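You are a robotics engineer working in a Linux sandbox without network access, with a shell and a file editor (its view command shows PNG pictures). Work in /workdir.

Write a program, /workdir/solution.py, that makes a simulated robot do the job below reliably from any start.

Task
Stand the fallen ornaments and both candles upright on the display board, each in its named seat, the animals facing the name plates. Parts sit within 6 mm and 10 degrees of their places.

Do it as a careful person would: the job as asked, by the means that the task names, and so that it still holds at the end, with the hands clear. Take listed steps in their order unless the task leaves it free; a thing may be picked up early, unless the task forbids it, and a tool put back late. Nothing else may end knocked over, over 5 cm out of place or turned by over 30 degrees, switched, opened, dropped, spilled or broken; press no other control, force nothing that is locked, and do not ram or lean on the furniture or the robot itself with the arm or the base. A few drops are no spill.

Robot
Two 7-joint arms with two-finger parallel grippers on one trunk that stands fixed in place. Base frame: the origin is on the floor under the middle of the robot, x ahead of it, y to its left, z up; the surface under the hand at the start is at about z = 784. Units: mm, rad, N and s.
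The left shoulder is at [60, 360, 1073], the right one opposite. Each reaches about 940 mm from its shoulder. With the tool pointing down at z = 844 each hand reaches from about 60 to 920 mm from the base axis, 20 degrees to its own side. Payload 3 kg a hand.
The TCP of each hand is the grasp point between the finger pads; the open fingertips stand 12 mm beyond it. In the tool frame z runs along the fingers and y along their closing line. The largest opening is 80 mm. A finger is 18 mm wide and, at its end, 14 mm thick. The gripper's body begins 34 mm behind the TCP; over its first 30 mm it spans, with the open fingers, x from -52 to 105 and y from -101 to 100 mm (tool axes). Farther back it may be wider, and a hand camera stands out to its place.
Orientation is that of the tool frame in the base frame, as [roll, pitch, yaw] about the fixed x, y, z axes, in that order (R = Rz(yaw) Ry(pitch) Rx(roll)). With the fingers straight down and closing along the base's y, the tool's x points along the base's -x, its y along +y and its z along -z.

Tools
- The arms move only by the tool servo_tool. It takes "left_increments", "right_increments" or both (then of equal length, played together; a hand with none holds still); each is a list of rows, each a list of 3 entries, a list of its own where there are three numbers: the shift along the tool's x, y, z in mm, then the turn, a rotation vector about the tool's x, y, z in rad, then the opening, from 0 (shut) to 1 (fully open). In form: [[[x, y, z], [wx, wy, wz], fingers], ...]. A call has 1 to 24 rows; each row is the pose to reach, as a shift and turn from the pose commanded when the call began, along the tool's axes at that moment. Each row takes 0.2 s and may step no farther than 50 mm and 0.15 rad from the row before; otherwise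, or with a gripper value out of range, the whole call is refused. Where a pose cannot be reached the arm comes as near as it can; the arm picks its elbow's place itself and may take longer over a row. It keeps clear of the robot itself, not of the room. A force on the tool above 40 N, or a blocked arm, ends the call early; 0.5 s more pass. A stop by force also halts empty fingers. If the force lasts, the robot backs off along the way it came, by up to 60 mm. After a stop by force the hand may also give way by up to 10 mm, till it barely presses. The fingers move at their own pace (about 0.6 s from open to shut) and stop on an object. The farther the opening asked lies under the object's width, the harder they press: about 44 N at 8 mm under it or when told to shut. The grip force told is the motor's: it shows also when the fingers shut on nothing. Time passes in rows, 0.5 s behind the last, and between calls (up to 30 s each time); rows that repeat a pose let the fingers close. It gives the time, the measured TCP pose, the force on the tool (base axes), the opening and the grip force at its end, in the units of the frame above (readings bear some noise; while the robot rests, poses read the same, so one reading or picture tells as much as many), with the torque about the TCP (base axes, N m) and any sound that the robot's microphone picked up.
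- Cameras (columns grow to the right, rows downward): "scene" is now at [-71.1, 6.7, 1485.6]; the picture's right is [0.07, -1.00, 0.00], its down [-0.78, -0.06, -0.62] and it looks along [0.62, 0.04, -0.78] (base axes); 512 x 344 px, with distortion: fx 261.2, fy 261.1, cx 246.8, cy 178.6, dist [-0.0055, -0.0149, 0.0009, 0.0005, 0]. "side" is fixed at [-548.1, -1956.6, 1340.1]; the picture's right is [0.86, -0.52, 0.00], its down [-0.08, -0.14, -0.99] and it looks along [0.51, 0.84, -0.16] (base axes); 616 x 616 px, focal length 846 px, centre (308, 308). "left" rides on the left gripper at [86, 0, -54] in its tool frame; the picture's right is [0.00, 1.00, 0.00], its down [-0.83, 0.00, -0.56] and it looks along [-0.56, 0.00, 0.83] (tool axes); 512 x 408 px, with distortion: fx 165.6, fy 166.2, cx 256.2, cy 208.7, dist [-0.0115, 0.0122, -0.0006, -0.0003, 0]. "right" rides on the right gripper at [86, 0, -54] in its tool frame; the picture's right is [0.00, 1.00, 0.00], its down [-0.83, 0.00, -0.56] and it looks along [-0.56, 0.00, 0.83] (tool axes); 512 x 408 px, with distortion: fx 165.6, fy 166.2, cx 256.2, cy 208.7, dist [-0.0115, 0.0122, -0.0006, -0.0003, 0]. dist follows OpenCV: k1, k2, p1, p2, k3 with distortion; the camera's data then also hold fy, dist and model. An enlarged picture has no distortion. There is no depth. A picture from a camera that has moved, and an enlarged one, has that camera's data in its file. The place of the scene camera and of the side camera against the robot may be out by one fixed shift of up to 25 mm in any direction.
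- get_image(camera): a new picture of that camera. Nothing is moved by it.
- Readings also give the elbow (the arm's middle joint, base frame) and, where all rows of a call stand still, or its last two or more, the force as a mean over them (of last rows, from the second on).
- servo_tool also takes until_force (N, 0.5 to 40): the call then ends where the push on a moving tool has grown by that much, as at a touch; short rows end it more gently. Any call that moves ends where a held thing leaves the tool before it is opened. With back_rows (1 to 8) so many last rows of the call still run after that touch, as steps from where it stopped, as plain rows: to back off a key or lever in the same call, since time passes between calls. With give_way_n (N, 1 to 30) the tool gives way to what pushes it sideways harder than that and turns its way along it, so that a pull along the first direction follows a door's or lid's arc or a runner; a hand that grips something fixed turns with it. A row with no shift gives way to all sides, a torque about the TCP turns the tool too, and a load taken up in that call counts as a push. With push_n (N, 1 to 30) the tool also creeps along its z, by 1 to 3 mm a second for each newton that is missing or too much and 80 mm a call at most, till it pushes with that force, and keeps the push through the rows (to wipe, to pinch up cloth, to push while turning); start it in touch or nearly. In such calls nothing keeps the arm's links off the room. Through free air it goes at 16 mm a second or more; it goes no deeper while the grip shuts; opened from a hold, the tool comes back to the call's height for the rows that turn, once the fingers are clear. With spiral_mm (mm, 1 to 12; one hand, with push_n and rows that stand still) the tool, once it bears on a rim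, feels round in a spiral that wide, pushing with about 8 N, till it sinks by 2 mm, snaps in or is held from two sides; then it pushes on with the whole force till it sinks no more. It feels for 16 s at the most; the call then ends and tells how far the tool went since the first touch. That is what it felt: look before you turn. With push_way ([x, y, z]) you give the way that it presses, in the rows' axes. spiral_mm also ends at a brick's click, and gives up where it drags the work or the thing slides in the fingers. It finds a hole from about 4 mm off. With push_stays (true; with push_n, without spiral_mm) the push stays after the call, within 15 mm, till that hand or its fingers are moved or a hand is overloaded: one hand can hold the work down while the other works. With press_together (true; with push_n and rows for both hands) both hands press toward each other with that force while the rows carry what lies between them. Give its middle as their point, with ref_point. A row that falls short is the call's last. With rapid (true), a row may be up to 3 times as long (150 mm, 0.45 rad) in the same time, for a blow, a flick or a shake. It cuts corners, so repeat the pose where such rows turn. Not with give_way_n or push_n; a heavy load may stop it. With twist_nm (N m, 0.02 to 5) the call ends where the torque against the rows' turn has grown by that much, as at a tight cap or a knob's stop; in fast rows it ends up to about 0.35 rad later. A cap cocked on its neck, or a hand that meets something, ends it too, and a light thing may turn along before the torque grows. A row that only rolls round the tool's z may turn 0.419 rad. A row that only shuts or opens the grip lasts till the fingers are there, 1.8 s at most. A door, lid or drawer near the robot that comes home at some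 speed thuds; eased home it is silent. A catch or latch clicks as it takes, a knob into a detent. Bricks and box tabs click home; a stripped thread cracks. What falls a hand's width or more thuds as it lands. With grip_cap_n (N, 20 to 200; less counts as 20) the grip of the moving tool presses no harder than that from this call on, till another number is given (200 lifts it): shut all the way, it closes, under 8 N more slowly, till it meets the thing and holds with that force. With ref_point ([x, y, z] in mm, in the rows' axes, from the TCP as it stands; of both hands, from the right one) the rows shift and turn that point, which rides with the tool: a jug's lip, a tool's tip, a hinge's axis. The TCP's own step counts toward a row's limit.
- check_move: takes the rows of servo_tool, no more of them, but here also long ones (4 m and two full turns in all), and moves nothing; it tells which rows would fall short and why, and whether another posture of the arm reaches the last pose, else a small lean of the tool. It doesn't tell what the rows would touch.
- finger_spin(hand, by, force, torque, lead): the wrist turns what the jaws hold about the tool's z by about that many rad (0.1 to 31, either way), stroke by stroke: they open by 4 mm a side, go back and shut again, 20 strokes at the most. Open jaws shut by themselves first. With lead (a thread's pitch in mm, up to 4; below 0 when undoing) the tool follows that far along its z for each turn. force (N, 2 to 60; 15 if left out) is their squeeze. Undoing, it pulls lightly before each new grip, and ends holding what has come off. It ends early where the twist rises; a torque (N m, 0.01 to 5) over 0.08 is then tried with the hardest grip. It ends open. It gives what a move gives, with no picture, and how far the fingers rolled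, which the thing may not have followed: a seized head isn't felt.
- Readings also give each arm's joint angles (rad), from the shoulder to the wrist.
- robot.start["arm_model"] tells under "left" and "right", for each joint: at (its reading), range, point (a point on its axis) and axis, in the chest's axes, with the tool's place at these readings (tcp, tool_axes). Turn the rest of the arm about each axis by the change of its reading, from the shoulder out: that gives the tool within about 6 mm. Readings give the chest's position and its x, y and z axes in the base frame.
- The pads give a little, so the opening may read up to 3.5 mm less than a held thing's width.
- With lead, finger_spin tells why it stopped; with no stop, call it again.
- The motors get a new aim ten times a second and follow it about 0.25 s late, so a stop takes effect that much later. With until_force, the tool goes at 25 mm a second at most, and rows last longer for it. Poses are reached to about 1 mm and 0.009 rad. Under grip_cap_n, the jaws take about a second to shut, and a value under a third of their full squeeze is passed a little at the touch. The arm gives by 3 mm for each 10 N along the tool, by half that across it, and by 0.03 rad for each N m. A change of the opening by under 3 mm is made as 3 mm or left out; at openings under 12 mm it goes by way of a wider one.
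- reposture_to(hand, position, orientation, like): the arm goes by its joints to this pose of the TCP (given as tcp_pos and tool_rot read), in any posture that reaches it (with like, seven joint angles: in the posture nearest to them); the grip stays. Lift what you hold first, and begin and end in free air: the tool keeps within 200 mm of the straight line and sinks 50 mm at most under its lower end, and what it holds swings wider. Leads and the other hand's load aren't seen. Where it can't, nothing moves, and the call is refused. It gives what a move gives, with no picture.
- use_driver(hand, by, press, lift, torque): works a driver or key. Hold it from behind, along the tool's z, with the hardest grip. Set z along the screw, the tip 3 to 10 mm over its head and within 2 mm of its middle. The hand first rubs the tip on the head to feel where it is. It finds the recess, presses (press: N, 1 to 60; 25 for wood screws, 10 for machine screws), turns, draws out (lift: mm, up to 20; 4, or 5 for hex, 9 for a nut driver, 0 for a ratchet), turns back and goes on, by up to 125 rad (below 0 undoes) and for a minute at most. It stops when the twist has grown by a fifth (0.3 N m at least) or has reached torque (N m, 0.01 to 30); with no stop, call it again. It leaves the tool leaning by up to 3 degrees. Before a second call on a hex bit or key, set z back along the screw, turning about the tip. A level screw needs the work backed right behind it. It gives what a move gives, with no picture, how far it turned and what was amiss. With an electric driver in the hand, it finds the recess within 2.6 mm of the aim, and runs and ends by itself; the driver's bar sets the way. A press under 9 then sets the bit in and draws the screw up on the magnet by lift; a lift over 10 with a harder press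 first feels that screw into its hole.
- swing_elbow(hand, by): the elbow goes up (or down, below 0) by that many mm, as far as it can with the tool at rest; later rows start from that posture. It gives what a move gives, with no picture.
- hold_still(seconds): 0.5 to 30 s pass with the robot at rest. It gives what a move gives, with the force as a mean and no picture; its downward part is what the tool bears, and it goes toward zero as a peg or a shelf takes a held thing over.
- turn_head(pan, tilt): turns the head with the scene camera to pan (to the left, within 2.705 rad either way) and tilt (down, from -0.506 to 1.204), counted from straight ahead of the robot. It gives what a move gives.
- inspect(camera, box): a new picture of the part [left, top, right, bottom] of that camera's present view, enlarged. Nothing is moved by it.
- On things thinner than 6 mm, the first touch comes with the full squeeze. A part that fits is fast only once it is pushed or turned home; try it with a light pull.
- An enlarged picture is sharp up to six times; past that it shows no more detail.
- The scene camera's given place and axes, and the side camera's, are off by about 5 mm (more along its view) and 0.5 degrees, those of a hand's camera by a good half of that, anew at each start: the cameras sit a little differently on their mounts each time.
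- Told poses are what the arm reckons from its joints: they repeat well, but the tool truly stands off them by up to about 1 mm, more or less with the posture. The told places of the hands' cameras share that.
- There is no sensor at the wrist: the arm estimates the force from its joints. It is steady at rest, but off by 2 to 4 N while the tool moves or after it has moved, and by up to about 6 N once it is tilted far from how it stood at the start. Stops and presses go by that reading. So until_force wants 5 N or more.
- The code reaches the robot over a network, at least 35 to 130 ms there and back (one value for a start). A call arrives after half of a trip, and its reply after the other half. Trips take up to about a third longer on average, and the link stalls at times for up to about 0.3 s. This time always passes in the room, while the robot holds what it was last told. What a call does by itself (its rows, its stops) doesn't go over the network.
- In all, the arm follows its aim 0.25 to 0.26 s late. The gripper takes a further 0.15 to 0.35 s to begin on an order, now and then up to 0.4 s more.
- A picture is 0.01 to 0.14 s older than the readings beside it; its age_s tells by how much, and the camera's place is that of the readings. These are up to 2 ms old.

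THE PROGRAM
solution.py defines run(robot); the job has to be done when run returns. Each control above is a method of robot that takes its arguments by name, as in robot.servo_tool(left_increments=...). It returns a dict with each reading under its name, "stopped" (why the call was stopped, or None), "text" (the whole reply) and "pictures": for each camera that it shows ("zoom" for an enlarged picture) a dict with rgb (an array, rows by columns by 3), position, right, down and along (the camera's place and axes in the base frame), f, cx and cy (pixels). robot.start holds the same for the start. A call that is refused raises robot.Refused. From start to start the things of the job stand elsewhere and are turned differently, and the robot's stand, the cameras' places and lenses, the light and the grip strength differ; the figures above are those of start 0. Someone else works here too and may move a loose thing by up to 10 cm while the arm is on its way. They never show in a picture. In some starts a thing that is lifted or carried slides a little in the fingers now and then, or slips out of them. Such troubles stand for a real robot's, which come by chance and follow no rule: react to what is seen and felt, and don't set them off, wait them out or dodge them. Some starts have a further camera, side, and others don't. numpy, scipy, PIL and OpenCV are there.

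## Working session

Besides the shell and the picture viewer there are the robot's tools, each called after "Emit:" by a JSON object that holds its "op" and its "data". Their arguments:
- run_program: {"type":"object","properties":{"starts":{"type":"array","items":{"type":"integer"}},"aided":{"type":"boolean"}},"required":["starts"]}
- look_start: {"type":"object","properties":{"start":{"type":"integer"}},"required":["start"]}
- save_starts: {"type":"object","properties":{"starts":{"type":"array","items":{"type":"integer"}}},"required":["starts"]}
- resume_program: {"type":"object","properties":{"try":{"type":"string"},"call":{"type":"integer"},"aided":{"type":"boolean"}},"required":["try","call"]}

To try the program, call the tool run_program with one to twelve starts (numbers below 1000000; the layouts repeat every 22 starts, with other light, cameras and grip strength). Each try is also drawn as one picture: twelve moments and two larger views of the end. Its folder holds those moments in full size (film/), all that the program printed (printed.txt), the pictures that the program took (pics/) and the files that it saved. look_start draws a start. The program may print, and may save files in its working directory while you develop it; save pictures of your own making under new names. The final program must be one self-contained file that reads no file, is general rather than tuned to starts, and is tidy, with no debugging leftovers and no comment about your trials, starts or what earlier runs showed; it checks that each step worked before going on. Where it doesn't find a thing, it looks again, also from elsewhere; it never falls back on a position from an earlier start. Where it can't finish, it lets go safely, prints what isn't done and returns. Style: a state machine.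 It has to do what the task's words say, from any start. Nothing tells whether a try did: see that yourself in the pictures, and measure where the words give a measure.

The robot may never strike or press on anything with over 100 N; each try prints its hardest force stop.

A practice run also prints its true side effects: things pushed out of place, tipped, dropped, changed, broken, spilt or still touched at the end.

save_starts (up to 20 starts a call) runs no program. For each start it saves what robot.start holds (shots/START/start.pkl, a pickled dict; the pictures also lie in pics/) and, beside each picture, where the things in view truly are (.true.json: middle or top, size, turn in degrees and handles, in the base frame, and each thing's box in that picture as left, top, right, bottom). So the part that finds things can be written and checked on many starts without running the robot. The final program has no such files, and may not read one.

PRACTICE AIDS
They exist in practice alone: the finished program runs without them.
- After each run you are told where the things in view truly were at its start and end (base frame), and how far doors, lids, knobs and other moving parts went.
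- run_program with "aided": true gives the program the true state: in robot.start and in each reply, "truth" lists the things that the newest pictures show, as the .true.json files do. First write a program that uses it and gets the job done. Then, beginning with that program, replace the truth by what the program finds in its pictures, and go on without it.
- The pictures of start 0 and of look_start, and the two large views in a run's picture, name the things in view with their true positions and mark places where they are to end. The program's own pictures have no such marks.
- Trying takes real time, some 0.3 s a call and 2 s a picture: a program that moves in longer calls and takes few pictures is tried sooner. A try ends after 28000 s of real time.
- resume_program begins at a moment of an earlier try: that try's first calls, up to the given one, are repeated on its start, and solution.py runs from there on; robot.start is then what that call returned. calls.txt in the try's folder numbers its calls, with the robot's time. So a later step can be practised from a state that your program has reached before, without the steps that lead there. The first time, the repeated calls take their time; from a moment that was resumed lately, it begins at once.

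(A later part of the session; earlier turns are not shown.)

```bash
cd /workdir && cat > /tmp/anch.py <<'E'
def anch(mode,state,c,view,shape,frame):
    told=view.told; cam=view.camera; k=state.get(cam.name); known=k and not departs(k[0],told,90,15)
    if known and mode!='fresh': view.told=k[1]@told
    if known and mode=='first': return
    board,met=calibrate(c.board,[view],NEARBY_PLAY,FIXED,c.screens()+[move_balls(frame,shape.balls)])
    if met>.6 and not (known and mode!='fresh' and departs(board,c.board,1.5,1,apply(inverse(board),frame[:3,3]))):
        view.told=c.board@inverse(board)@view.told
        if not known or mode in('chain','fresh'): state[cam.name]=(told,view.told@inverse(told))
    elif known and mode=='fresh': view.told=k[1]@told
OUT=[]
for run in sys.argv[2:]:
    d=load_rec(run); V=d['views']; seqs=[]; last=-9
    for i,r in enumerate(V):
        if 'fitted' in r and r['tag'].startswith('place') and i>last+1:
            if i>last+2: seqs.append([])
            seqs[-1].append(i); last=i
    for s in seqs:
        name=V[s[0]]['fitted'][0]; sh=SHAPES[name]; c=cell_at(d,s[0])
        if not c.on_board(V[s[0]]['fitted'][1][:3,3]): continue
        KEY={'spray':'spray','candle':'gold candle','pot':'flower pot'}.get(name,name); res={}
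        for mode in ('chain','first','bound','fresh'):
            state={}; own=None; errs=[]
            for i in s[:4]:
                vs=[d['view'](i),d['view'](i+1)]; h=V[i+1]['cam']; tool,w=V[i]['hands'][h][:2]
                if own is None: own=inverse(tool)@V[i]['hands'][h][4]
                bel=tool@own
                for v in vs: v.camera.cell=c; v.told=inverse(v.rec.get('anchor',np.eye(4)))@v.told; anch(mode,state,c,v,sh,bel)
                f=fit_held(sh,bel,backed(tool,-PAD_MIDDLE),vs,c.screens(),name in('spray','candle') and w<(37.6 if name=='spray' else 52)); own=inverse(tool)@f
                tr=[t for t in V[i+1]['truth'] or () if KEY in t['name']]
                if not tr: errs.append([np.nan]*3); continue
                tr=min(tr,key=lambda t:np.linalg.norm(t['centre']-f[:3,3])); B=[t for r in V for t in r['truth'] or () if t['name']=='display board'][0]
                off=np.array([518,B['centre'][1],801])-c.board[:3,3]
                errs.append(apply(f,np.array([-50.2,-40.3,163.5]) if name=='pot' else sh.centre)+off-tr['centre'])
            res[mode]=np.array(errs)
        OUT.append((run,name,res)); print(run,name,len(s),*[f"{m}:{e[min(1,len(e)-1)].round(1)}" for m,e in res.items()]); sys.stdout.flush()
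pickle.dump(OUT,open(sys.argv[1],'wb'))
E
(timeout 560 tools/run.sh /tmp/anch.py /tmp/a1.pkl 030_start17 030_start16 030_start7 030_start9 > /tmp/o1.txt 2>&1 &  timeout 560 tools/run.sh /tmp/anch.py /tmp/a2.pkl 030_start10 030_start12 030_start18 030_start19 > /tmp/o2.txt 2>&1; wait); cat /tmp/o1.txt /tmp/o2.txt | tr -s ' '
```

```text
030_start17 panda 3 chain:[1. 1.4 1.5] first:[1.1 1.3 1.6] bound:[1. 1.4 1.5] fresh:[1. 1.4 1.5]
030_start17 lion 3 chain:[ 0.4 -1. 0.6] first:[ 0.3 -0.9 0.8] bound:[ 0.4 -1. 0.6] fresh:[ 0.4 -1. 0.7]
030_start17 spray 12 chain:[-0. 2.2 0.3] first:[0.3 1.9 0.6] bound:[-0. 2.2 0.3] fresh:[0.2 2. 0.1]
030_start17 candle 3 chain:[-0. -0.1 1. ] first:[-0.1 -0.3 1.1] bound:[-0. -0.1 1. ] fresh:[-0.1 -0.1 1. ]
030_start17 candle 3 chain:[0.2 0.1 0.5] first:[ 0.2 -0.1 0.7] bound:[0.2 0.1 0.5] fresh:[0.1 0.1 0.5]
030_start17 rhino 3 chain:[0.6 0.4 0. ] first:[0.5 0.2 0.2] bound:[0.6 0.4 0. ] fresh:[0.6 0.3 0.1]
030_start17 tiger 1 chain:[-0.2 -1.1 0.4] first:[-0.3 -1.2 0.4] bound:[-0.2 -1.1 0.4] fresh:[-0.3 -1.2 0.4]
030_start17 tiger 3 chain:[ 0.3 -2.1 0.7] first:[ 0.2 -1.9 0.9] bound:[ 0.2 -2.1 0.8] fresh:[ 0.3 -1.9 0.8]
030_start17 pot 3 chain:[ 1. -0.9 -0.2] first:[ 1.4 -0.9 -0. ] bound:[ 1. -0.9 -0.2] fresh:[ 1.2 -0.8 -0. ]
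030_start16 panda 3 chain:[0.9 0.9 0.9] first:[1.1 0.7 0.9] bound:[0.9 0.9 0.9] fresh:[0.8 0.8 0.9]
030_start16 lion 3 chain:[-0.2 -0.9 1.4] first:[-0.1 -0.7 1.6] bound:[-0.2 -0.9 1.4] fresh:[-0.2 -0.9 1.4]
030_start16 spray 3 chain:[-0.1 1.5 0.1] first:[0.2 1. 0.3] bound:[-0.1 1.5 0.1] fresh:[-0.1 1.3 -0.2]
030_start16 candle 3 chain:[-0. -0.2 0.3] first:[-0.2 -0.3 0.4] bound:[-0. -0.2 0.3] fresh:[-0. -0.2 0.3]
030_start16 candle 18 chain:[-0.5 -0.8 1.3] first:[-0.4 -0.9 1.3] bound:[-0.5 -0.8 1.3] fresh:[-0.5 -0.8 1.3]
030_start16 candle 6 chain:[ 0.3 -0.7 1.4] first:[ 0.3 -0.5 1.4] bound:[ 0.3 -0.7 1.4] fresh:[ 0.3 -0.7 1.4]
030_start16 tiger 3 chain:[-1. -2. 0.1] first:[-1.1 -1.7 0.1] bound:[-1. -2. 0.1] fresh:[-1. -1.8 0.1]
030_start16 pot 3 chain:[-0.1 -0.7 -0.5] first:[-0.3 -0.5 -0.6] bound:[-0.2 -0.7 -0.5] fresh:[-0. -0.5 -0.4]
030_start7 panda 3 chain:[1.1 1.1 0.9] first:[1.3 1. 1. ] bound:[1.1 1.1 0.9] fresh:[1.1 1. 1. ]
030_start7 rhino 3 chain:[0.2 1.1 0.2] first:[0.2 1.1 0.2] bound:[0.2 1.1 0.2] fresh:[0.2 1.1 0.1]
030_start7 lion 3 chain:[-0.1 -1. 0.9] first:[-0. -0.8 1. ] bound:[-0.1 -1. 0.9] fresh:[-0.1 -0.9 0.9]
030_start7 spray 4 chain:[1.1 1.5 1.6] first:[1.1 1.3 1.5] bound:[1.1 1.5 1.6] fresh:[1.4 1.3 1.4]
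030_start7 candle 3 chain:[0.2 0.1 0.8] first:[ 0.2 -0.3 0.8] bound:[0.2 0.1 0.8] fresh:[0.1 0.1 0.8]
030_start7 candle 3 chain:[-0.1 -0.8 1.1] first:[-0.1 -0.8 1. ] bound:[-0.1 -0.8 1.1] fresh:[-0.1 -0.8 1. ]
030_start7 tiger 3 chain:[-0.2 -1.3 0.8] first:[-0.4 -1.1 0.8] bound:[-0.2 -1.3 0.7] fresh:[-0.2 -1.1 0.8]
030_start7 pot 3 chain:[-0.5 -0.4 -0.5] first:[-0.5 -0.3 -0.5] bound:[-0.4 -0.4 -0.5] fresh:[-0.2 -0.1 -0.6]
030_start9 panda 3 chain:[0.7 1.4 1.3] first:[0.8 1.1 1.3] bound:[0.7 1.4 1.3] fresh:[0.7 1.4 1.3]
030_start9 rhino 3 chain:[-0.2 0.7 0.6] first:[-0.2 0.7 0.7] bound:[-0.2 0.7 0.6] fresh:[-0.2 0.7 0.6]
030_start9 lion 3 chain:[-0.1 -0.9 1.1] first:[-0.3 -0.8 1.2] bound:[-0.1 -0.9 1.1] fresh:[-0.1 -0.9 1.1]
030_start9 spray 4 chain:[-1. 1. 0.1] first:[-0.6 0.5 0.7] bound:[-1. 1. 0.1] fresh:[-1. 0.9 0.1]
030_start9 candle 3 chain:[-0.4 -0.2 0.5] first:[-0.4 -0.1 0.5] bound:[-0.4 -0.2 0.5] fresh:[-0.5 -0.1 0.5]
030_start9 tiger 1 chain:[-0.3 -0.7 0.2] first:[-0.3 -0.7 0.2] bound:[-0.3 -0.7 0.2] fresh:[-0.3 -0.7 0.2]
030_start9 tiger 3 chain:[ 0.5 -2.2 0.8] first:[ 0. -2.1 0.7] bound:[ 0.6 -2.2 0.8] fresh:[ 0.5 -2.1 0.7]
030_start9 candle 3 chain:[-0.1 -0.7 1.2] first:[-0. -0.6 1.3] bound:[-0.1 -0.7 1.2] fresh:[ 0. -0.7 1.2]
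030_start9 pot 3 chain:[-0. -1.6 0.4] first:[ 0.4 -1.8 0.4] bound:[-0. -1.6 0.4] fresh:[ 0.6 -0.6 -0.1]
030_start10 panda 5 chain:[-0.4 1.1 1.6] first:[-0.2 0.9 1.6] bound:[-0.4 1.1 1.6] fresh:[-0.4 1. 1.6]
030_start10 lion 3 chain:[ 0.4 -1.8 0.4] first:[ 0.6 -1.5 0.5] bound:[ 0.3 -1.8 0.4] fresh:[ 0.4 -1.8 0.4]
030_start10 spray 4 chain:[-0.6 2. 0.4] first:[-0.5 1.6 0.5] bound:[-0.6 2. 0.4] fresh:[-0.5 1.6 0.3]
030_start10 candle 4 chain:[-0.2 -0. 1.1] first:[-0.3 -0.3 1.2] bound:[-0.2 -0. 1.1] fresh:[-0.2 -0.1 1.1]
030_start10 candle 3 chain:[-0.2 -1.5 0.4] first:[-0. -1.5 0.3] bound:[-0.2 -1.5 0.4] fresh:[-0.2 -1.5 0.3]
030_start10 rhino 3 chain:[-0.2 1. 0.9] first:[-0.2 0.8 0.9] bound:[-0.2 1. 0.9] fresh:[-0.2 0.9 0.9]
030_start10 tiger 3 chain:[-0.4 -2. -0.6] first:[-0.3 -1.8 -0.5] bound:[-0.4 -2. -0.6] fresh:[-0.4 -1.9 -0.4]
030_start10 pot 3 chain:[ 0.7 -0.8 -1.7] first:[ 1.1 -0.6 -1.3] bound:[ 0.8 -0.8 -1.7] fresh:[ 1.1 -0.6 -1.3]
030_start12 panda 3 chain:[0.9 1.3 1.9] first:[1. 1.3 2. ] bound:[0.9 1.3 1.9] fresh:[0.9 1.2 1.9]
030_start12 rhino 3 chain:[0.3 0.6 1.4] first:[0.3 0.3 1.5] bound:[0.3 0.6 1.4] fresh:[0.2 0.6 1.4]
030_start12 lion 3 chain:[ 0.1 -0.5 0.7] first:[ 0. -0.3 0.6] bound:[ 0.1 -0.5 0.7] fresh:[ 0. -0.4 0.6]
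030_start12 spray 3 chain:[-0.1 0.7 0.3] first:[-0.3 0.7 0.4] bound:[-0.1 0.7 0.3] fresh:[-0.1 0.5 0.4]
030_start12 candle 4 chain:[0.5 0.1 0.5] first:[ 0.2 -0.1 0.7] bound:[0.5 0.1 0.5] fresh:[0.5 0.1 0.6]
030_start12 candle 3 chain:[ 0.2 -1.3 0.9] first:[ 0.3 -1.3 1.1] bound:[ 0.2 -1.3 0.9] fresh:[ 0.3 -1.4 1. ]
030_start12 tiger 3 chain:[-0.4 -2.4 0.2] first:[-0.4 -2.3 0.4] bound:[-0.4 -2.4 0.2] fresh:[-0.5 -2.3 0.3]
030_start12 pot 3 chain:[ 1.8 -0.8 -0.1] first:[ 1.9 -0.6 -0. ] bound:[ 1.8 -0.8 -0.1] fresh:[ 2. -0.7 0.1]
030_start18 panda 3 chain:[0.9 1.4 1.6] first:[0.9 1.6 1.6] bound:[0.9 1.4 1.6] fresh:[0.9 1.4 1.7]
030_start18 rhino 3 chain:[-0.3 0.8 -0. ] first:[-0.3 0.6 0.1] bound:[-0.3 0.8 -0. ] fresh:[-0.3 0.7 -0. ]
030_start18 lion 3 chain:[-0.4 -1.3 0.6] first:[-0.5 -1.3 0.7] bound:[-0.4 -1.3 0.6] fresh:[-0.4 -1.3 0.6]
030_start18 spray 4 chain:[-0.3 2. 1.1] first:[-0.2 1.5 1. ] bound:[-0.2 2. 1.1] fresh:[-0.3 1.7 0.7]
030_start18 candle 3 chain:[-0.3 0.5 0.7] first:[-0.3 0.2 0.7] bound:[-0.3 0.5 0.7] fresh:[-0.3 0.5 0.6]
030_start18 tiger 3 chain:[-0.8 -2. -0.6] first:[-1. -1.8 -1.2] bound:[-0.9 -2. -0.7] fresh:[-0.8 -1.9 -0.5]
030_start18 candle 3 chain:[ 0.2 -1.3 1.2] first:[ 0.4 -1.1 1.2] bound:[ 0.3 -1.3 1.2] fresh:[ 0.3 -1. 1.1]
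030_start18 pot 3 chain:[ 0.8 -0.5 -0.8] first:[ 0.4 -0.4 -0.8] bound:[ 0.8 -0.5 -0.8] fresh:[ 0.9 -0.1 -1. ]
030_start19 panda 3 chain:[1.3 1.2 0.9] first:[1.3 1.1 0.8] bound:[1.2 1.2 0.9] fresh:[1.2 1.2 0.9]
030_start19 lion 3 chain:[-0.4 -1.2 1.1] first:[-0.3 -1.1 1.2] bound:[-0.4 -1.2 1.1] fresh:[-0.3 -1.1 1.1]
030_start19 spray 4 chain:[0.3 0.9 0.4] first:[0.3 0.6 0.4] bound:[0.3 0.9 0.4] fresh:[0.4 0.5 0.4]
030_start19 candle 3 chain:[0.3 0.4 0.6] first:[0.2 0.5 0.6] bound:[0.3 0.4 0.6] fresh:[0.3 0.4 0.6]
030_start19 candle 3 chain:[ 0.1 -0.7 1.1] first:[ 0.1 -0.5 1.2] bound:[ 0.1 -0.7 1.1] fresh:[ 0.2 -0.3 1.1]
030_start19 rhino 3 chain:[ 0.6 0.4 -0.1] first:[ 0.8 0.4 -0.1] bound:[ 0.6 0.4 -0.1] fresh:[ 0.6 0.4 -0.1]
030_start19 tiger 4 chain:[-0.7 -1. 0.1] first:[-0.9 -0.6 0. ] bound:[-0.7 -1. 0.1] fresh:[-0.7 -0.9 0. ]
030_start19 pot 4 chain:[ 0.8 0.1 -1.1] first:[ 0.9 0.3 -1.2] bound:[ 0.8 0.1 -1.1] fresh:[ 1.4 0.2 -0.9]
```

```bash
cd /workdir && cat > /tmp/sc.py <<'E'
base=[(s.centre.copy(),s.half.copy()) for s in SEATS]; PX,PH=PLATE_X,PLATE_HALF.copy(); R={}
for n in (7,9,10,11,12,14,15,16,17,18,19,20):
    d=load_rec(f'030_start{n}'); V=d['views']; idx=[i for i,r in enumerate(V) if r['tag'].startswith('align') and r['cam']!='scene']
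    B=[t for r in V for t in r['truth'] or () if t['name']=='display board'][0]; vs=[d['view'](i) for i in idx]
    for k in (1,.997,.994,.991):
        for s,(c,h) in zip(SEATS,base): s.centre,s.half=c*k,h*k
        PLATE_X,PLATE_HALF=PX*k,PH*k
        for c in d['cams'].values(): c.error=np.eye(4)
        b,m=calibrate(d['board'],vs,BOARD_PLAY,(4,4,4,.007,.007,.007))
        res=[]
        for v in vs:
            p,nn,kk=board_edges(b,v.eye); s=v.sees(p); o,cl=v.edges(p[s],nn[s],1.5,kk[s]); res+=list(o[cl>.5])
        R.setdefault(k,[]).append(np.r_[b[:3,3]-(518,B['centre'][1],801),m,np.median(np.abs(res)),d['cams']['left'].error[:3,3],d['cams']['right'].error[:3,3]])
np.set_printoptions(precision=3)
for k,r in R.items(): print(k,np.mean(r,0),'\n   sd',np.std(r,0))
E
tools/run.sh /tmp/sc.py
```

```text
1 [ 0.234  0.299 -0.817  0.968  0.42   0.003  1.548 -3.258 -1.043 -0.223  0.517] 
   sd [0.364 0.217 0.431 0.015 0.039 1.46  1.579 4.092 1.822 1.752 2.432]
0.997 [ 0.186  0.298 -0.555  0.974  0.325 -0.157  1.708 -2.649 -0.893 -0.066  1.117] 
   sd [0.359 0.218 0.414 0.004 0.046 1.451 1.583 4.082 1.821 1.748 2.435]
0.994 [ 0.138  0.297 -0.29   0.975  0.279 -0.288  1.876 -2.042 -0.765  0.097  1.715] 
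   sd [0.353 0.217 0.403 0.003 0.047 1.448 1.584 4.08  1.814 1.743 2.435]
0.991 [ 0.092  0.297 -0.023  0.976  0.31  -0.419  2.044 -1.435 -0.64   0.258  2.313] 
   sd [0.349 0.215 0.388 0.003 0.082 1.446 1.589 4.077 1.811 1.739 2.432]
```

```bash
cd /workdir && grep -n "^place candle\|^verify candle\|TROUBLE" runs/030_start16/log.txt | head; awk '/^place candle/{n++} n==2{print}' runs/030_start16/log.txt | grep -v "changed by as" | tr -s ' ' | cut -c1-170 | head -24
```

```text
77:   TROUBLE the spray slipped out of the left hand
140:place candle call 318 view 101 t 514 real 739
149:verify candle call 337 view 110 t 538 real 776
173:place candle call 386 view 119 t 632 real 902
217:   TROUBLE the candle does not go into its seat
222:place candle call 485 view 156 t 751 real 1139
238:verify candle call 522 view 171 t 795 real 1221
265:   TROUBLE the rhino slipped out of the right hand
place candle call 386 view 119 t 632 real 902
 watch (np.float64(5.6), array([-126., 219., 69.])) 0.4s
 load candle [120, 121] [0.77 0.71] moved [ 0.4 -0.6 -1.1 0.5 -1.6 -0. ] err[ 0.4 -0.1 0. ] tilt 2/1 yaw 60/66.0 w 50.2 0.5s
 load candle [122, 123] [0.81 0.72] moved [-0.1 0.4 0.2 0.2 0. 0. ] err[-0. -0.2 0.8] tilt 0/2 yaw 60/67.0 w 50.2 0.7s
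 lower 1.5 [ 0.5 0.1 -1.5 -0. -0.1 0.1] [-0.8, -0.9, -2.0]
 load candle [124, 125] [0.31 0.74] moved [-0.5 -0.4 -2. 0.1 4.3 0.1] err[ 0.7 -0.6 2.4] tilt 4/2 yaw 60/66.0 w 50.2 3.6s
 sits False [-2.8 -0.5 3.6 -0.1 4.2 -0.1] err[ 0.7 -0.6 2.4] tilt 4/2 yaw 60/66.0
 load candle [126, 127] [0.84 0.81] moved [-0.2 0. 1.6 0.2 -1. -0. ] err[ 0.4 -0. 0.3] tilt 1/2 yaw 60/66.0 w 50.2 0.5s
 load candle [128, 129] [0.84 0.79] moved [-0. 0.1 0.2 0. -0.4 -0. ] err[ 0.2 -0.1 0.4] tilt 0/1 yaw 60/67.0 w 50.2 0.6s
 lower 0.9 [-0.3 -0.5 -0.9 0.2 0.2 0.1] [-1.5, -2.0, 0.3]
 load candle [130, 131] [0.43 0.63] moved [ 2. 0.3 -6.4 0. 1.4 0. ] err[-0.2 -1.9 7.1] tilt 2/1 yaw 60/66.0 w 50.2 3.7s
 sits False [-2.9 -0.5 7.2 -0.2 1.6 -0.1] err[-0.2 -1.9 7.1] tilt 2/1 yaw 60/66.0
 load candle [132, 133] [0.76 0.79] moved [-1.9 -0.5 6.3 0. -1. -0. ] err[ 0.8 -0.2 0.1] tilt 1/2 yaw 60/66.0 w 50.2 0.7s
 load candle [134, 135] [0.87 0.8 ] moved [ 0.4 0.1 0.1 0.1 -0.2 -0. ] err[ 1.2 -0.1 0.5] tilt 0/1 yaw 60/66.0 w 50.2 0.6s
 lower 0.8 [-0.4 0.7 -0.8 0.1 0. 0.1] [-2.1, 1.1, -1.1]
 load candle [136, 137] [0.28 0.68] moved [-0.4 -0.1 -5.6 -0.2 1. 0.2] err[ 0.8 -0.3 6.2] tilt 1/1 yaw 60/66.0 w 50.2 7.6s
 sits False [ 1.1 -1.6 6.4 0. 1.1 -0.2] err[ 0.8 -0.3 6.2] tilt 1/1 yaw 60/66.0
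 load candle [138, 139] [0.83 0.8 ] moved [-0.1 0.2 5.6 -0.1 -0.8 -0. ] err[0.6 0.1 0.6] tilt 1/2 yaw 60/66.0 w 50.2 0.8s
 load candle [140, 141] [0.86 0.8 ] moved [ 0.2 0.1 -0.1 0.1 -0.2 -0. ] err[0.5 0.2 0.1] tilt 0/1 yaw 60/67.0 w 50.2 0.7s
 lower 0.8 [-0.4 -0.7 -0.8 -0.1 -0.2 0.1] [-0.5, 1.9, -1.2]
 load candle [142, 143] [0.34 0.74] moved [ 0.6 -0.1 -3.4 -0.1 4.3 0.2] err[ 0.3 -1.1 4.1] tilt 4/0 yaw 60/66.0 w 50.2 4.3s
 sits False [-4.4 1.5 4.3 0.3 4.2 -0.2] err[ 0.3 -1.1 4.1] tilt 4/0 yaw 60/66.0
 load candle [144, 145] [0.82 0.78] moved [-0.8 0.2 2.9 0. -3.2 -0. ] err[ 1. -0.7 1.7] tilt 3/4 yaw 60/67.0 w 50.2 0.6s
 load candle [146, 147] [0.84 0.83] moved [ 0.1 -0.2 0.5 0.1 -0.3 -0. ] err[0.9 0.1 0.3] tilt 1/2 yaw 60/67.0 w 50.2 0.7s
```

```bash
cd /workdir && tools/run.sh dev/view.py 030_start16 122 123 124 125 130 131 136 137 && echo ok
```

```text
ok
```

View /workdir/viz/m.png

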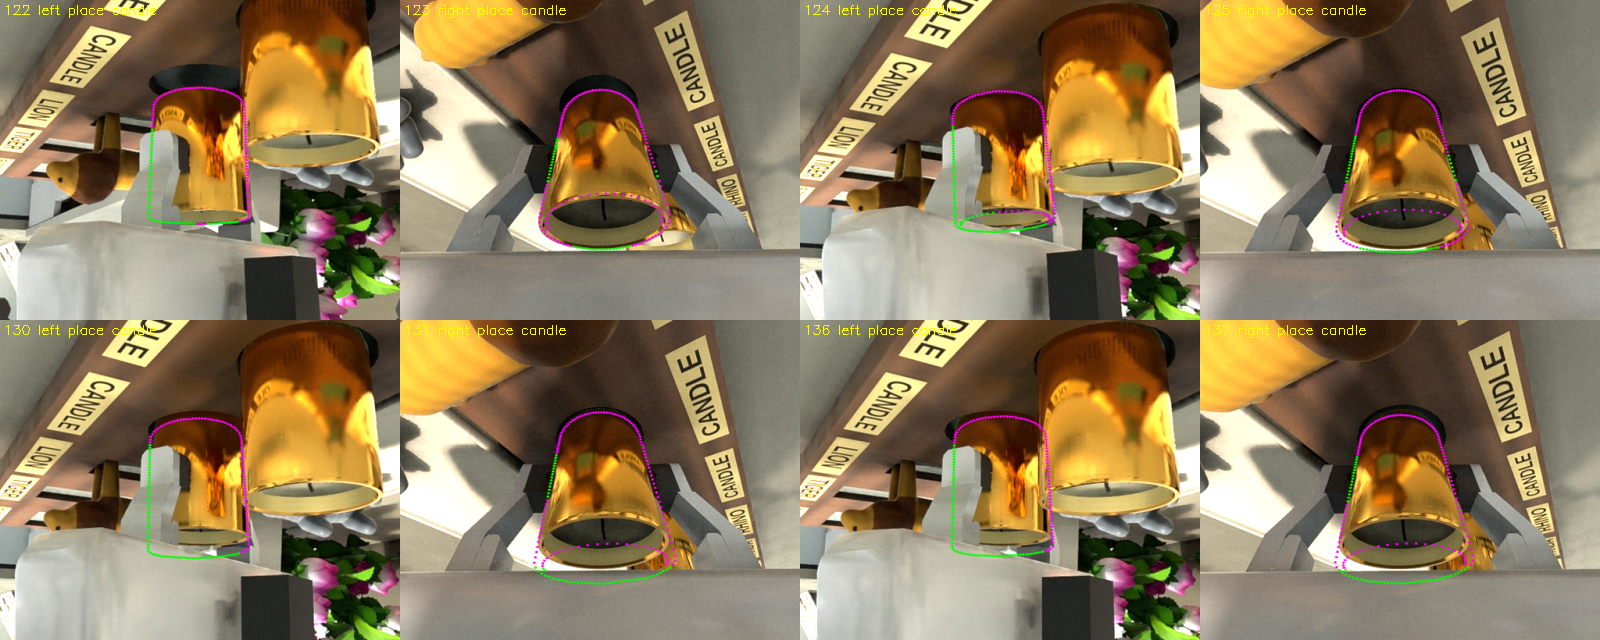

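```bash
cd /workdir && PYTHONPATH=tools python3 - <<'E'
from sub import *
# board scale
sub('src/36_room.py','PLATE_X, PLATE_Z, PLATE_HALF = -51.8, 1.0, np.array([9.5, 34.6])\nSEAT_X = 11.1','PLATE_X, PLATE_Z, PLATE_HALF = -51.5, 1.0, np.array([9.45, 34.4])\nSEAT_X = 11.0')
between('src/36_room.py','SEATS = [','# The pot comes last','''SEATS = [Seat("spray", 289.6, 38.7, 38.7), Seat("panda", 206.7, 54.6, 36.2), Seat("rhino", 123.8, 57.6, 39.2),
         Seat("candle", 40.8, 53.1, 53.1), Seat("candle", -42.2, 53.1, 53.1), Seat("lion", -123.3, 57.1, 31.2),
         Seat("tiger", -200.4, 87.9, 33.2), Seat("pot", -295.6, 59.5, 59.5)]

''')
# anchors
between('src/66_search.py','def anchored(','def overview(','''def anchored(camera, view, shape, frame):
    """The view set true by the board's edges. A hand's camera keeps that correction until its arm travels on."""
    cell, correction = camera.cell, camera.anchor
    if correction is None and cell.on_board(frame[:3, 3]):
        board, met = calibrate(cell.board, [view], NEARBY_PLAY, FIXED, cell.screens() + [move_balls(frame, shape.balls)])
        correction = cell.board @ inverse(board) if met > 0.6 else None
        camera.anchor = correction if camera.hand else None
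    if correction is not None:
        view.told = correction @ view.told
    return view


''')
sub('src/40_hand.py','''        self.travelled = self.cell.readings["time_s"]
''','''        self.travelled, self.cell.cameras[self.name].anchor = self.cell.readings["time_s"], None
''')
# view weights
sub('src/54_finder.py','''for view in views], weights=(1 if shape.leafy else 2, 1))''','''for view in views], weights=weights)''')
sub('src/54_finder.py','''    gripped = apply(inverse(believed), pads[:3, 3])
    found =''','''    gripped = apply(inverse(believed), pads[:3, 3])
    shown = np.array([len(visible_outline(shape, believed, view, screens)[0]) for view in views])
    weights = np.clip(shown / AMPLE_POINTS, 0.2, 1) ** 2 * (1 if shape.leafy else 2, 1)
    found =''')
sub('src/54_finder.py','min(1, len(points) / 70)','min(1, len(points) / AMPLE_POINTS)')
sub('src/54_finder.py','GOOD, SURE, DOUBTFUL = 0.7, 0.5, 0.42\n','GOOD, SURE, DOUBTFUL = 0.7, 0.5, 0.42\nAMPLE_POINTS = 70\n')
E
sed -n 25,48p src/36_room.py; grep -n "anchor" src/*.py | grep -v "54_finder"
cat > /tmp/fh.py <<'E'
d=load_rec('030_start16'); V=d['views']
for i in (122,124,130,136,142,148,154):
    c=cell_at(d,i); vs=[d['view'](i),d['view'](i+1)]; h=V[i+1]['cam']; tool,w=V[i]['hands'][h][:2]; bel=V[i]['hands'][h][4]
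    for v in vs: v.camera.cell=c
    sh=SHAPES['candle']; t=time.time(); f=fit_held(sh,bel,backed(tool,-PAD_MIDDLE),vs,c.screens(),True)
    print(i,[len(visible_outline(sh,bel,v,c.screens())[0]) for v in vs],np.array([agreement(sh,f,v,c.screens()) for v in vs]),six(inverse(tool)@f@inverse(bel)@tool).round(1),sits_in(c,SEATS[4],f),round(time.time()-t,1))
E
tools/run.sh /tmp/fh.py
```

```text
ROBOT_STAND = ((-400, -500, 0), (170, 500, 742))                              # in the base frame


class Seat:
    def __init__(self, name, y, length, width):
        self.name, self.centre, self.half = name, np.array([SEAT_X, y, 0.0]), np.array([length, width]) / 2
        self.round = name == "candle"

    def poses(self, board):
        """The ways in which its thing may stand in it; an animal has one, facing the name plate."""
        folds = SHAPES[self.name].folds
        return np.array([board @ pose(turn(Z, 180 + 360 * k / folds), self.centre - Z * POCKET_DEPTH) for k in range(folds)])


SEATS = [Seat("spray", 289.6, 38.7, 38.7), Seat("panda", 206.7, 54.6, 36.2), Seat("rhino", 123.8, 57.6, 39.2),
         Seat("candle", 40.8, 53.1, 53.1), Seat("candle", -42.2, 53.1, 53.1), Seat("lion", -123.3, 57.1, 31.2),
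         Seat("tiger", -200.4, 87.9, 33.2), Seat("pot", -295.6, 59.5, 59.5)]

# The pot comes last, because its flowers overhang the seats beside it.
ORDER = ("panda", "rhino", "lion", "spray", "candle", "candle", "tiger", "pot")
src/40_hand.py:153:        self.travelled, self.cell.cameras[self.name].anchor = self.cell.readings["time_s"], None
src/50_camera.py:112:        self.error, self.cast, self.anchor = np.eye(4), np.zeros(3), None
src/64_survey.py:106:        camera.anchor = None
src/66_search.py:11:    return anchored(camera, view, shape, frame)
src/66_search.py:14:def anchored(camera, view, shape, frame):
src/66_search.py:16:    cell, correction = camera.cell, camera.anchor
src/66_search.py:20:        camera.anchor = correction if camera.hand else None
122 [70, 133] [0.82 0.72] [-0.1  0.5  0.2  0.3  0.1  0. ] False 0.5
124 [21, 95] [0.26 0.73] [-0.7 -0.5 -0.7  0.   3.7  0. ] True 0.7
130 [19, 103] [0.   0.73] [ 0.3 -0.2 -0.4 -0.1  0.7  0. ] True 0.3
136 [18, 106] [0.  0.7] [-0.4  0.  -0.1 -0.2  0.2  0. ] True 0.3
142 [21, 103] [0.   0.69] [-0.1 -0.3  0.   0.1 -0.2 -0. ] True 0.7
148 [19, 105] [0.   0.71] [-0.1 -0.3 -0.4 -0.2  0.7  0. ] True 0.6
154 [19, 105] [0.   0.73] [ 0.2 -0.1 -0.1 -0.   0.9  0. ] True 0.3
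```

```bash
cd /workdir && n=$(grep -n "plan pot" runs/030_start20/log.txt | sed -n 1p | cut -d: -f1); grep -n "plan pot\|TROUBLE\|HOPFAIL\|watch" runs/030_start20/log.txt | tr -s ' ' | cut -c1-260 | tail -32; echo; grep -n "plan pot\|TROUBLE\|HOPFAIL" runs/030_start12/log.txt | tr -s ' ' | cut -c1-200 | tail -14
```

```text
54: watch (np.float64(4.3), array([168., 125., 56.])) 0.5s
83: watch (np.float64(3.6), array([254., 0., 87.])) 0.4s
110: watch (np.float64(6.5), array([ 125., -220., 85.])) 0.4s
135: watch (np.float64(4.7), array([193., 162., 70.])) 0.3s
166: watch (np.float64(5.4), array([-126., 219., 62.])) 0.4s
183: plan pot right shift cost 1.2 [ 681. -312. 838. 180. 36. 166.] at [-19. 0. 64.] lean 120 w 72
209: watch (np.float64(5.1), array([ -77., -294., 161.])) 0.4s
225: plan pot right shift cost 2.1 [ 667. -354. 837. 179. 36. 165.] at [-19. 0. 64.] lean 120 w 72
246: watch (np.float64(5.8), array([-134., 223., 75.])) 0.5s
274: watch (np.float64(5.3), array([-218., 162., 71.])) 0.5s
293: plan pot right lay cost 15.4 [ 662. -384. 837. -180. 36. 166.] at [-19. 0. 64.] lean 120 w 72
300: plan pot right place cost 1.1 [303. 141. 837. 179. 37. 45.] None
302: watch (np.float64(6.4), array([294., -86., 138.])) 0.6s
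315: plan pot left pass cost 10.9 [ 303. 140. 837. -179. 36. 46.] at [-19. 0. 64.] lean 120 w 72
322: plan pot left pass_on cost 8.0 [369. 10. 964. 72. 24. 21.] at [19. -0. 64.] lean 80 w 71
324: TROUBLE no clear way for the left hand
328: plan pot left pass_on cost 9.5 [369. 10. 964. 72. 24. 21.] at [19. -0. 64.] lean 80 w 71
330: TROUBLE no clear way for the left hand
334: plan pot left pass_on cost 11.0 [369. 10. 964. 72. 24. 21.] at [19. -0. 64.] lean 80 w 71
339: HOPFAIL left [ 2.05 0.7 -0.94 3.03 -2.81 2.07 -3.6 ] [ 1.89 0.51 -0.87 3.02 -2.59 1.93 -3.34] [ 2.02 0.69 -0.92 3.03 -2.79 2.07 -3.58] 26.0 21.0 25.0 other [ 0.27 0.41 0.12 2.13 1.1 1.68 -0.49]
340: TROUBLE the left hand fell short
342: HOPFAIL left [ 2.02 0.69 -0.92 3.03 -2.79 2.07 -3.58] [ 1.88 0.58 -0.84 3.02 -2.62 2.01 -3.37] [ 2.02 0.69 -0.92 3.03 -2.79 2.07 -3.58] 25.0 25.0 25.0 other [ 0.27 0.41 0.12 2.13 1.1 1.68 -0.49]
343: TROUBLE the left hand fell short
345: HOPFAIL left [ 2.02 0.69 -0.92 3.03 -2.79 2.07 -3.58] [ 1.9 0.58 -0.86 3.03 -2.62 2.01 -3.44] [ 2.02 0.69 -0.92 3.03 -2.79 2.07 -3.58] 25.0 25.0 25.0 other [ 0.27 0.41 0.12 2.13 1.1 1.68 -0.49]
346: TROUBLE the left hand fell short
348: HOPFAIL left [ 2.02 0.69 -0.92 3.03 -2.79 2.07 -3.58] [ 1.98 0.64 -0.83 3.02 -2.61 2.06 -3.45] [ 2.02 0.69 -0.92 3.03 -2.79 2.07 -3.58] 25.0 24.0 25.0 other [ 0.27 0.41 0.12 2.13 1.1 1.68 -0.49]
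349: TROUBLE the left hand fell short
354: plan pot right place cost 1.4 [358. 12. 847. 180. -80. -60.] None
356: watch (np.float64(5.4), array([-292., -126., 71.])) 0.3s
357: TROUBLE no clear way for the left hand
361: plan pot right place cost 1.2 [358. 12. 847. 180. -80. -60.] None
363: watch (np.float64(6.2), array([311., 93., 71.])) 0.4s

8: plan pot right shift cost 1.2 [ 680. -313. 838. 180. 36. 166.] at [-19. 0. 64.] lean 120 w 72
88: TROUBLE no clear way for the left hand
233: plan pot right shift cost 2.2 [ 666. -354. 837. 179. 36. 165.] at [-19. 0. 64.] lean 120 w 72
297: plan pot right lay cost 15.3 [ 661. -385. 837. -180. 36. 166.] at [-19. 0. 64.] lean 120 w 72
304: plan pot right place cost 1.1 [304. 142. 840. 179. 40. 45.] None
314: TROUBLE stopped in row 12 (right hand): the arm was blocked (hand on something outside); the commanded pose is now the measured one
316: TROUBLE the right hand fell short
318: TROUBLE the right hand fell short
324: plan pot left pass cost 10.9 [ 303. 142. 837. -179. 36. 44.] at [-19. 0. 64.] lean 120 w 72
331: plan pot left pass_on cost 8.0 [369. 11. 964. 72. 24. 21.] at [19. -0. 64.] lean 80 w 71
342: plan pot right place cost 2.5 [ 529. -401. 858. 180. -80. 90.] None
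```

```bash
cd /workdir && tools/lg 030_start20 334 353 220; tail -60 runs/030_start20/calls.txt | cut -c1-260 | head -45
```

```text
 plan pot left pass_on cost 11.0 [369. 10. 964. 72. 24. 21.] at [19. -0. 64.] lean 80 w 71
pass_on pot call 663 view 204 t 1036 real 1463
 load pot [204, 205] [0.69 0.53] moved [-1.3 -0.5 -0.8 0.2 0.9 -0.2] err[110.4 81.2 -25.4] tilt 60/60 yaw -34/-121.0 w 70.3 2.5s
 grip off [ 0. 0.2 0. 0.1 -0.2 0.1] force [-0.2, -1.4, 1.7]
 grip 69.6 71.1 29.5 [0.1, -1.3, 1.9]
 HOPFAIL left [ 2.05 0.7 -0.94 3.03 -2.81 2.07 -3.6 ] [ 1.89 0.51 -0.87 3.02 -2.59 1.93 -3.34] [ 2.02 0.69 -0.92 3.03 -2.79 2.07 -3.58] 26.0 21.0 25.0 other [ 0.27 0.41 0.12 2.13 1.1 1.68 -0.49]
 TROUBLE the left hand fell short
recover pot call 686 view 206 t 1082 real 1524
 HOPFAIL left [ 2.02 0.69 -0.92 3.03 -2.79 2.07 -3.58] [ 1.88 0.58 -0.84 3.02 -2.62 2.01 -3.37] [ 2.02 0.69 -0.92 3.03 -2.79 2.07 -3.58] 25.0 25.0 25.0 other [ 0.27 0.41 0.12 2.13 1.1 1.68 -0.49]
 TROUBLE the left hand fell short
recover pot call 693 view 206 t 1086 real 1530
 HOPFAIL left [ 2.02 0.69 -0.92 3.03 -2.79 2.07 -3.58] [ 1.9 0.58 -0.86 3.03 -2.62 2.01 -3.44] [ 2.02 0.69 -0.92 3.03 -2.79 2.07 -3.58] 25.0 25.0 25.0 other [ 0.27 0.41 0.12 2.13 1.1 1.68 -0.49]
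 TROUBLE the left hand fell short
recover pot call 700 view 206 t 1089 real 1535
 HOPFAIL left [ 2.02 0.69 -0.92 3.03 -2.79 2.07 -3.58] [ 1.98 0.64 -0.83 3.02 -2.61 2.06 -3.45] [ 2.02 0.69 -0.92 3.03 -2.79 2.07 -3.58] 25.0 24.0 25.0 other [ 0.27 0.41 0.12 2.13 1.1 1.68 -0.49]
 TROUBLE the left hand fell short
recover pot call 707 view 206 t 1093 real 1539
 hop astray left [ 1.85 0.89 -0.71 2.94 -2.35 2.36 -3.22] [ 1.56 0.71 -0.65 2.98 -2.77 2.52 -3.52]
lift pot call 713 view 206 t 1104 real 1552
route pot call 713 view 206 t 1104 real 1552
683 1081.9 s servo_tool
684 1083.4 s servo_tool
685 1084.2 s servo_tool
686 1084.9 s servo_tool
687 1085.7 s servo_tool
688 1087.1 s servo_tool
689 1087.9 s servo_tool
690 1088.6 s servo_tool
691 1089.4 s servo_tool
692 1090.6 s servo_tool
693 1091.3 s servo_tool
694 1092.1 s servo_tool
695 1092.8 s servo_tool
696 1094.6 s reposture_to
697 1097.1 s reposture_to
698 1099.1 s reposture_to
699 1100.7 s reposture_to
700 1102.2 s reposture_to
701 1103.7 s reposture_to
702 1106.6 s reposture_to
703 1108.5 s reposture_to
704 1109.7 s reposture_to
705 1112.5 s reposture_to
706 1114.7 s reposture_to
707 1116.8 s reposture_to
708 1118.7 s reposture_to
709 1118.8 s inspect
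710 1119.6 s servo_tool
711 1119.6 s inspect
712 1119.7 s inspect
713 1123.8 s servo_tool
714 1123.9 s inspect
715 1123.9 s inspect
716 1127.1 s servo_tool
717 1127.2 s inspect
718 1127.2 s inspect
719 1130.6 s servo_tool
720 1131.4 s servo_tool
721 1132.1 s servo_tool
722 1134.2 s servo_tool
723 1135.3 s servo_tool
724 1135.4 s inspect
725 1135.4 s inspect
726 1139.1 s servo_tool
727 1142.6 s servo_tool
```

```bash
cd /workdir && PYTHONPATH=tools python3 - <<'E'
from sub import *
sub('src/30_arm.py','''        return (self.STIFFNESS * (joints - self.REST) ** 2 + 20 * np.maximum(0, 0.4 - slack) ** 2).sum(-1)
''','''        swung_back = np.maximum(0, np.abs(joints[..., 0]) - 1.5)
        return (self.STIFFNESS * (joints - self.REST) ** 2 + 20 * np.maximum(0, 0.4 - slack) ** 2).sum(-1) + 6 * swung_back ** 2
''')
# barred directions
sub('src/40_hand.py','''        self.travelled, self.shunned = 0.0, np.zeros((0, 7))
''','''        self.travelled, self.shunned, self.barred = 0.0, np.zeros((0, 7)), []
''')
sub('src/40_hand.py','''        load = self.load_balls()
        return all((self.gap(part''','''        if self.barred and cdist(joints, self.barred, "chebyshev").min() < 0.06:
            return False
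        load = self.load_balls()
        return all((self.gap(part''')
between('src/40_hand.py','    def travel(','    def park(','''    def travel(self, goal, tool=None):
        """Goes through free air to a posture. One that it fails to reach is shunned from then on.

        Where the arm sticks, that way on is barred until it has got somewhere else.
        """
        self.withdraw()
        self.travelled, self.cell.cameras[self.name].anchor = self.cell.readings["time_s"], None
        target, way = self.arm.outline(goal[None])[0][0] if tool is None else tool, []
        try:
            for _ in range(4):
                way = self.find_way(goal, self.cell.obstacles(self))
                while way and self.hop(self.joints, way[0], tool if len(way) == 1 else None):
                    way.pop(0)
                if not way or not departs(self.tool, target, 8, 5):
                    self.barred = []
                    return
            raise Trouble(f"the {self.name} arm does not keep to its way")
        except Trouble:
            self.shunned = np.vstack([self.shunned, goal])
            ahead = way[0] - self.joints if way else np.zeros(7)
            self.barred = self.barred + [self.joints + 0.12 * ahead / np.abs(ahead).max()] if np.abs(ahead).max() > 0.2 else []
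            raise

''')
E
grep -n "def hop" -A22 src/40_hand.py
```

```text
131:    def hop(self, a, b, tool=None):
132-        """Goes from posture to posture, in pieces so short that the tool stays near the straight line of each.
133-
134-        Returns False if the arm has taken another posture on the way.
135-        """
136-        tools = self.arm.outline(np.linspace(a, b, 11))[0]
137-        places, target = tools[:, :3, 3], tools[-1] if tool is None else tool
138-        astray = np.linalg.norm(places - np.linspace(places[0], places[-1], 11), axis=1).max()
139-        if astray < 100 and places[:, 2].min() > places[[0, -1], 2].min() - 30 and np.abs(b - a)[:6].max() < LONGEST_HOP:
140-            try:
141-                self.check(self.cell.call("reposture_to", hand=self.name, position=target[:3, 3].tolist(),
142-                                          orientation=euler(target[:3, :3]), like=b.tolist()))
143-                if departs(self.tool, target, 8, 5):
144-                    raise Trouble(f"the {self.name} hand did not arrive")
145-                return np.abs(self.joints - b).max() < 0.3
146-            except Refusal:
147-                if np.abs(b - a).max() < 0.3:
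148-                    self.line(target)
149-                    return np.abs(self.joints - b).max() < 0.3
150-        return self.hop(a, (a + b) / 2) and self.hop((a + b) / 2, b, tool)
151-
152-    def travel(self, goal, tool=None):
153-        """Goes through free air to a posture. One that it fails to reach is shunned from then on.
```

```bash
cd /workdir && PYTHONPATH=tools python3 - <<'E'
from sub import *
between('src/40_hand.py','    def travel(','    def park(','''    def travel(self, goal, tool=None):
        """Goes through free air to a posture. If that fails, the goal is shunned and the way on is barred."""
        self.withdraw()
        self.travelled, self.cell.cameras[self.name].anchor = self.cell.readings["time_s"], None
        target, way = self.arm.outline(goal[None])[0][0] if tool is None else tool, []
        try:
            for _ in range(4):
                way = [self.joints] + self.find_way(goal, self.cell.obstacles(self))
                while len(way) > 1 and self.hop(way[0], way[1], tool if len(way) == 2 else None):
                    way.pop(0)
                if len(way) == 1 or not departs(self.tool, target, 8, 5):
                    self.barred.clear()
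                    return
            raise Trouble(f"the {self.name} arm does not keep to its way")
        except Trouble:
            self.shunned = np.vstack([self.shunned, goal])
            if not way:
                self.barred.clear()
            elif np.abs(way[1] - self.joints).max() > 0.2:
                self.barred.append(self.joints + 0.12 * (way[1] - self.joints) / np.abs(way[1] - self.joints).max())
            raise

''')
# plans
sub('src/70_plans.py','MEETING_PLACES = ((405, 0, 885), (385, 0, 915), (385, 0, 965))','MEETING_PLACES = ((405, 0, 885), (385, 0, 915), (385, 0, 965), (385, 0, 1005))')
sub('src/70_plans.py','''        costs += sum(hand.arm.postures(ways[:, -1])[1].min(1) for hand, ways in ((giver, giving), (taker, taking))) * 0.7
''','''        clear = np.flatnonzero(np.isfinite(costs))
        for hand, ways in ((giver, giving), (taker, taking)) if len(clear) else ():
            costs[clear] += 0.7 * hand.arm.postures(ways[clear, -1])[1].min(1)
''')
between('src/70_plans.py','def plan_putting(','def plan_shifting(','''def plan_putting(hand, thing, grasp, rotation):
    """A reach that puts the held thing on the free table before the board, tilted as by the rotation.

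    Where the fingers reach a little lower than the thing, it is let go from their height.
    """
    cell, shape = hand.cell, thing.shape
    tool = shape.resting(rotation, (0, 0, 0)) @ grasp.tool
    drop = np.clip(3 - apply(tool, Gripper.at(grasp.opening).points[:, :3])[:, 2].min(), 0, LONGEST_DROP)
    wanted = 0.28 * hand.arm.shoulder[1] - cell.room[1, 3] if shape.leafy else np.clip(cell.free_seats(thing)[0].centre[1], -120, 120)
    sites = list(itertools.product((-150, -200), range(-240, 241, 80), range(0, 360, 30)))
    places = np.array([cell.room @ shape.resting(turn(Z, yaw) @ rotation, (x, y, drop - BOARD_THICKNESS)) for x, y, yaw in sites])
    costs = np.array([abs(y - wanted) / 300 + (-150 - x) / 150 for x, y, _ in sites]) + edge_costs(cell, shape, places)
    return plan_lowering(hand, thing, grasp, places, costs + drop / 3, 35)


def plan_laying(hand, thing, grasp, frame):
    """A reach that lays the thing on the free table as it lay at this pose; once it is held, in the best way that there is.

    One that lay on its back is tipped, so that it rolls onto its side.
    """
    shape, rotations = thing.shape, [frame[:3, :3]]
    if hand.load:
        rests = [rest @ spin[:3, :3] for rest in shape.rests if rest[2, 2] > -0.9 for spin in shape.variants(np.eye(4))]
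        tipped = [frame[:3, :3] @ turn(X, roll) for roll in (22, -22) if frame[2, 2] < -0.9]
        rotations = sorted(rests, key=lambda rest: rest[2] @ grasp.tool[:3, 2])[:3] + tipped + rotations + [hand.load_pose[:3, :3]]
    return next(filter(None, (plan_putting(hand, thing, grasp, rotation) for rotation in rotations)), None)


''')
sub('src/70_plans.py','STANDING_HEADROOM = 6.0','STANDING_HEADROOM, LONGEST_DROP = 6.0, 10.0')
sub('src/70_plans.py','''    return crowding(from_edge.min((1, 2)), 25, 50) + crowding(from_board.max(2).min(1), 6, 12)
''','''    overhang = np.maximum(0, FURNITURE[0][0][0] - apply(inverse(cell.room) @ places, shape.sign_centre)[:, 0] + 40)
    return crowding(from_edge.min((1, 2)), 25, 50) + crowding(from_board.max(2).min(1), 6, 12) + overhang / 40
''')
# job
sub('src/66_search.py','MOST_SETBACKS = 6','MOST_SETBACKS = 12')
sub('src/66_search.py','thing.setbacks += 2 * (thing.pose is None)','thing.setbacks += 3 * (thing.pose is None)')
sub('src/90_job.py','MOST_TROUBLES, MOST_PICKS, MOST_SHIFTS, MOST_REPLANS = 30, 9, 3, 4','MOST_TROUBLES, MOST_PICKS, MOST_SHIFTS, MOST_REPLANS = 60, 14, 3, 4\nLAY_AFTER, ABANDON_AFTER = 4, 8       # troubles with one load')
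sub('src/90_job.py','self.replans = self.troubles = 0','self.replans = self.troubles = self.load_troubles = 0')
sub('src/90_job.py','''                self.troubles += 1
''','''                self.troubles += 1
                self.load_troubles += 1
''')
sub('src/90_job.py','''        self.purposes = (self.reach.purpose,)
''','''        self.purposes, self.load_troubles = (self.reach.purpose,), 0
''')
sub('src/90_job.py','if thing.setbacks < MOST_SETBACKS else LAY):','if self.load_troubles < LAY_AFTER else LAY):')
sub('src/90_job.py','return self.lift if self.thing.setbacks < MOST_SETBACKS + 2 else self.abandon','return self.lift if self.load_troubles < ABANDON_AFTER else self.abandon')
sub('src/90_job.py','''        waiting = [thing for thing in self.cell.placed()
                   if not thing.seat''','''        waiting = [thing for thing in sorted(self.cell.placed(), key=lambda thing: thing.setbacks // 4)
                   if not thing.seat''')
E
tools/run.sh /tmp/pp.py
```

```text
030_start20 [-19.24   0.    64.89  -0.    60.    -0.  ]
 partner 2.7 3.6 [ 19.01  -0.    63.91 180.    80.    -0.  ]
 partner 2.7 2.6 [ 19.01  -0.    63.91 180.   -80.   180.  ]
 partner 3.9 2.6 [ 19.01  -0.    53.91 180.   -80.   180.  ]
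 partner 3.9 3.6 [ 19.01  -0.    53.91 180.    80.    -0.  ]
   [ 385.   18. 1012.    0.   80.  -90.] 2.3 base 1.2 0.0 55.0 50.0 0.8 0.8 links [25.] load [106.] [ 0.36  0.06  0.04  2.7   2.    1.59 -2.79]
   [385.  18. 972.   0.  80. -90.] 3.2 base 0.8 0.0 35.0 18.0 0.8 0.8 links [18.] load [108.] [ 0.32  0.2   0.07  2.67  1.98  1.63 -2.89]
   [ 381.   18. 1011.   73.   59.  -19.] 3.5 base 2.4 0.0 37.0 51.0 0.8 0.8 links [21.] load [130.] [ 0.34  0.07  0.04  2.67  1.9   1.6  -3.29]
   [381.  18. 971.  73.  59. -19.] 4.0 base 2.0 0.0 27.0 34.0 1.1 1.2 links [16.] load [133.] [ 0.33  0.21  0.05  2.63  1.88  1.62 -3.38]
   [ 400.    9. 1012.    0.   80. -150.] 4.6 base 1.4 0.0 22.0 82.0 0.4 2.8 links [33.] load [-1.] [ 0.29  0.56  0.1   1.92  1.09  2.07 -2.52]
   [ 376.   15. 1012.   -0.   80.  -60.] 5.0 base 1.3 0.0 96.0 33.0 4.8 0.5 links [119.] load [136.] [ 0.71 -0.11 -0.03  2.91  2.78  1.42 -3.02]
   [ 369.   10. 1004.   45.   45.    6.] 5.2 base 3.1 0.0 29.0 64.0 2.3 0.3 links [-15.] load [215.] [-0.81  1.1   1.12  2.79  2.2   1.51  1.7 ]
030_start18 [-18.36   0.    64.37  -0.    60.    -0.  ]
 partner 2.7 3.6 [ 19.01  -0.    63.91 180.    80.    -0.  ]
 partner 2.7 2.7 [ 19.01  -0.    63.91 180.   -80.   180.  ]
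 partner 3.9 2.7 [ 19.01  -0.    53.91 180.   -80.   180.  ]
 partner 3.9 3.6 [ 19.01  -0.    53.91 180.    80.    -0.  ]
   [ 385.   17. 1012.    0.   80.  -90.] 2.3 base 1.2 0.0 64.0 45.0 0.8 0.8 links [109.] load [105.] [ 0.36  0.06  0.04  2.7   2.    1.59 -2.8 ]
   [ 382.   17. 1011.   73.   59.  -19.] 3.5 base 2.4 0.0 51.0 47.0 0.8 0.8 links [110.] load [129.] [ 0.34  0.08  0.04  2.67  1.9   1.6  -3.29]
   [ 400.    9. 1012.   -0.   80. -150.] 4.8 base 1.4 0.0 20.0 83.0 0.4 2.8 links [118.] load [-2.] [ 0.29  0.56  0.1   1.92  1.09  2.07 -2.52]
   [ 369.   10. 1004.   45.   45.    6.] 5.2 base 3.1 0.0 29.0 64.0 2.3 0.3 links [11.] load [215.] [-0.81  1.1   1.12  2.79  2.2   1.51  1.71]
   [ 394.   15. 1012.   -0.   80. -120.] 5.4 base 1.3 0.0 25.0 83.0 0.5 4.7 links [114.] load [61.] [ 0.25  0.3   0.07  2.35  1.47  1.8  -2.64]
   [ 391.   17. 1011.   73.   59.  -49.] 5.9 base 2.5 0.0 35.0 81.0 0.5 4.4 links [113.] load [88.] [ 0.25  0.32  0.08  2.3   1.38  1.82 -3.15]
   [ 376.   15. 1012.    0.   80.  -60.] 6.2 base 1.3 0.0 96.0 19.0 4.8 0.5 links [171.] load [135.] [ 0.71 -0.11 -0.02  2.91  2.78  1.43 -3.02]
```

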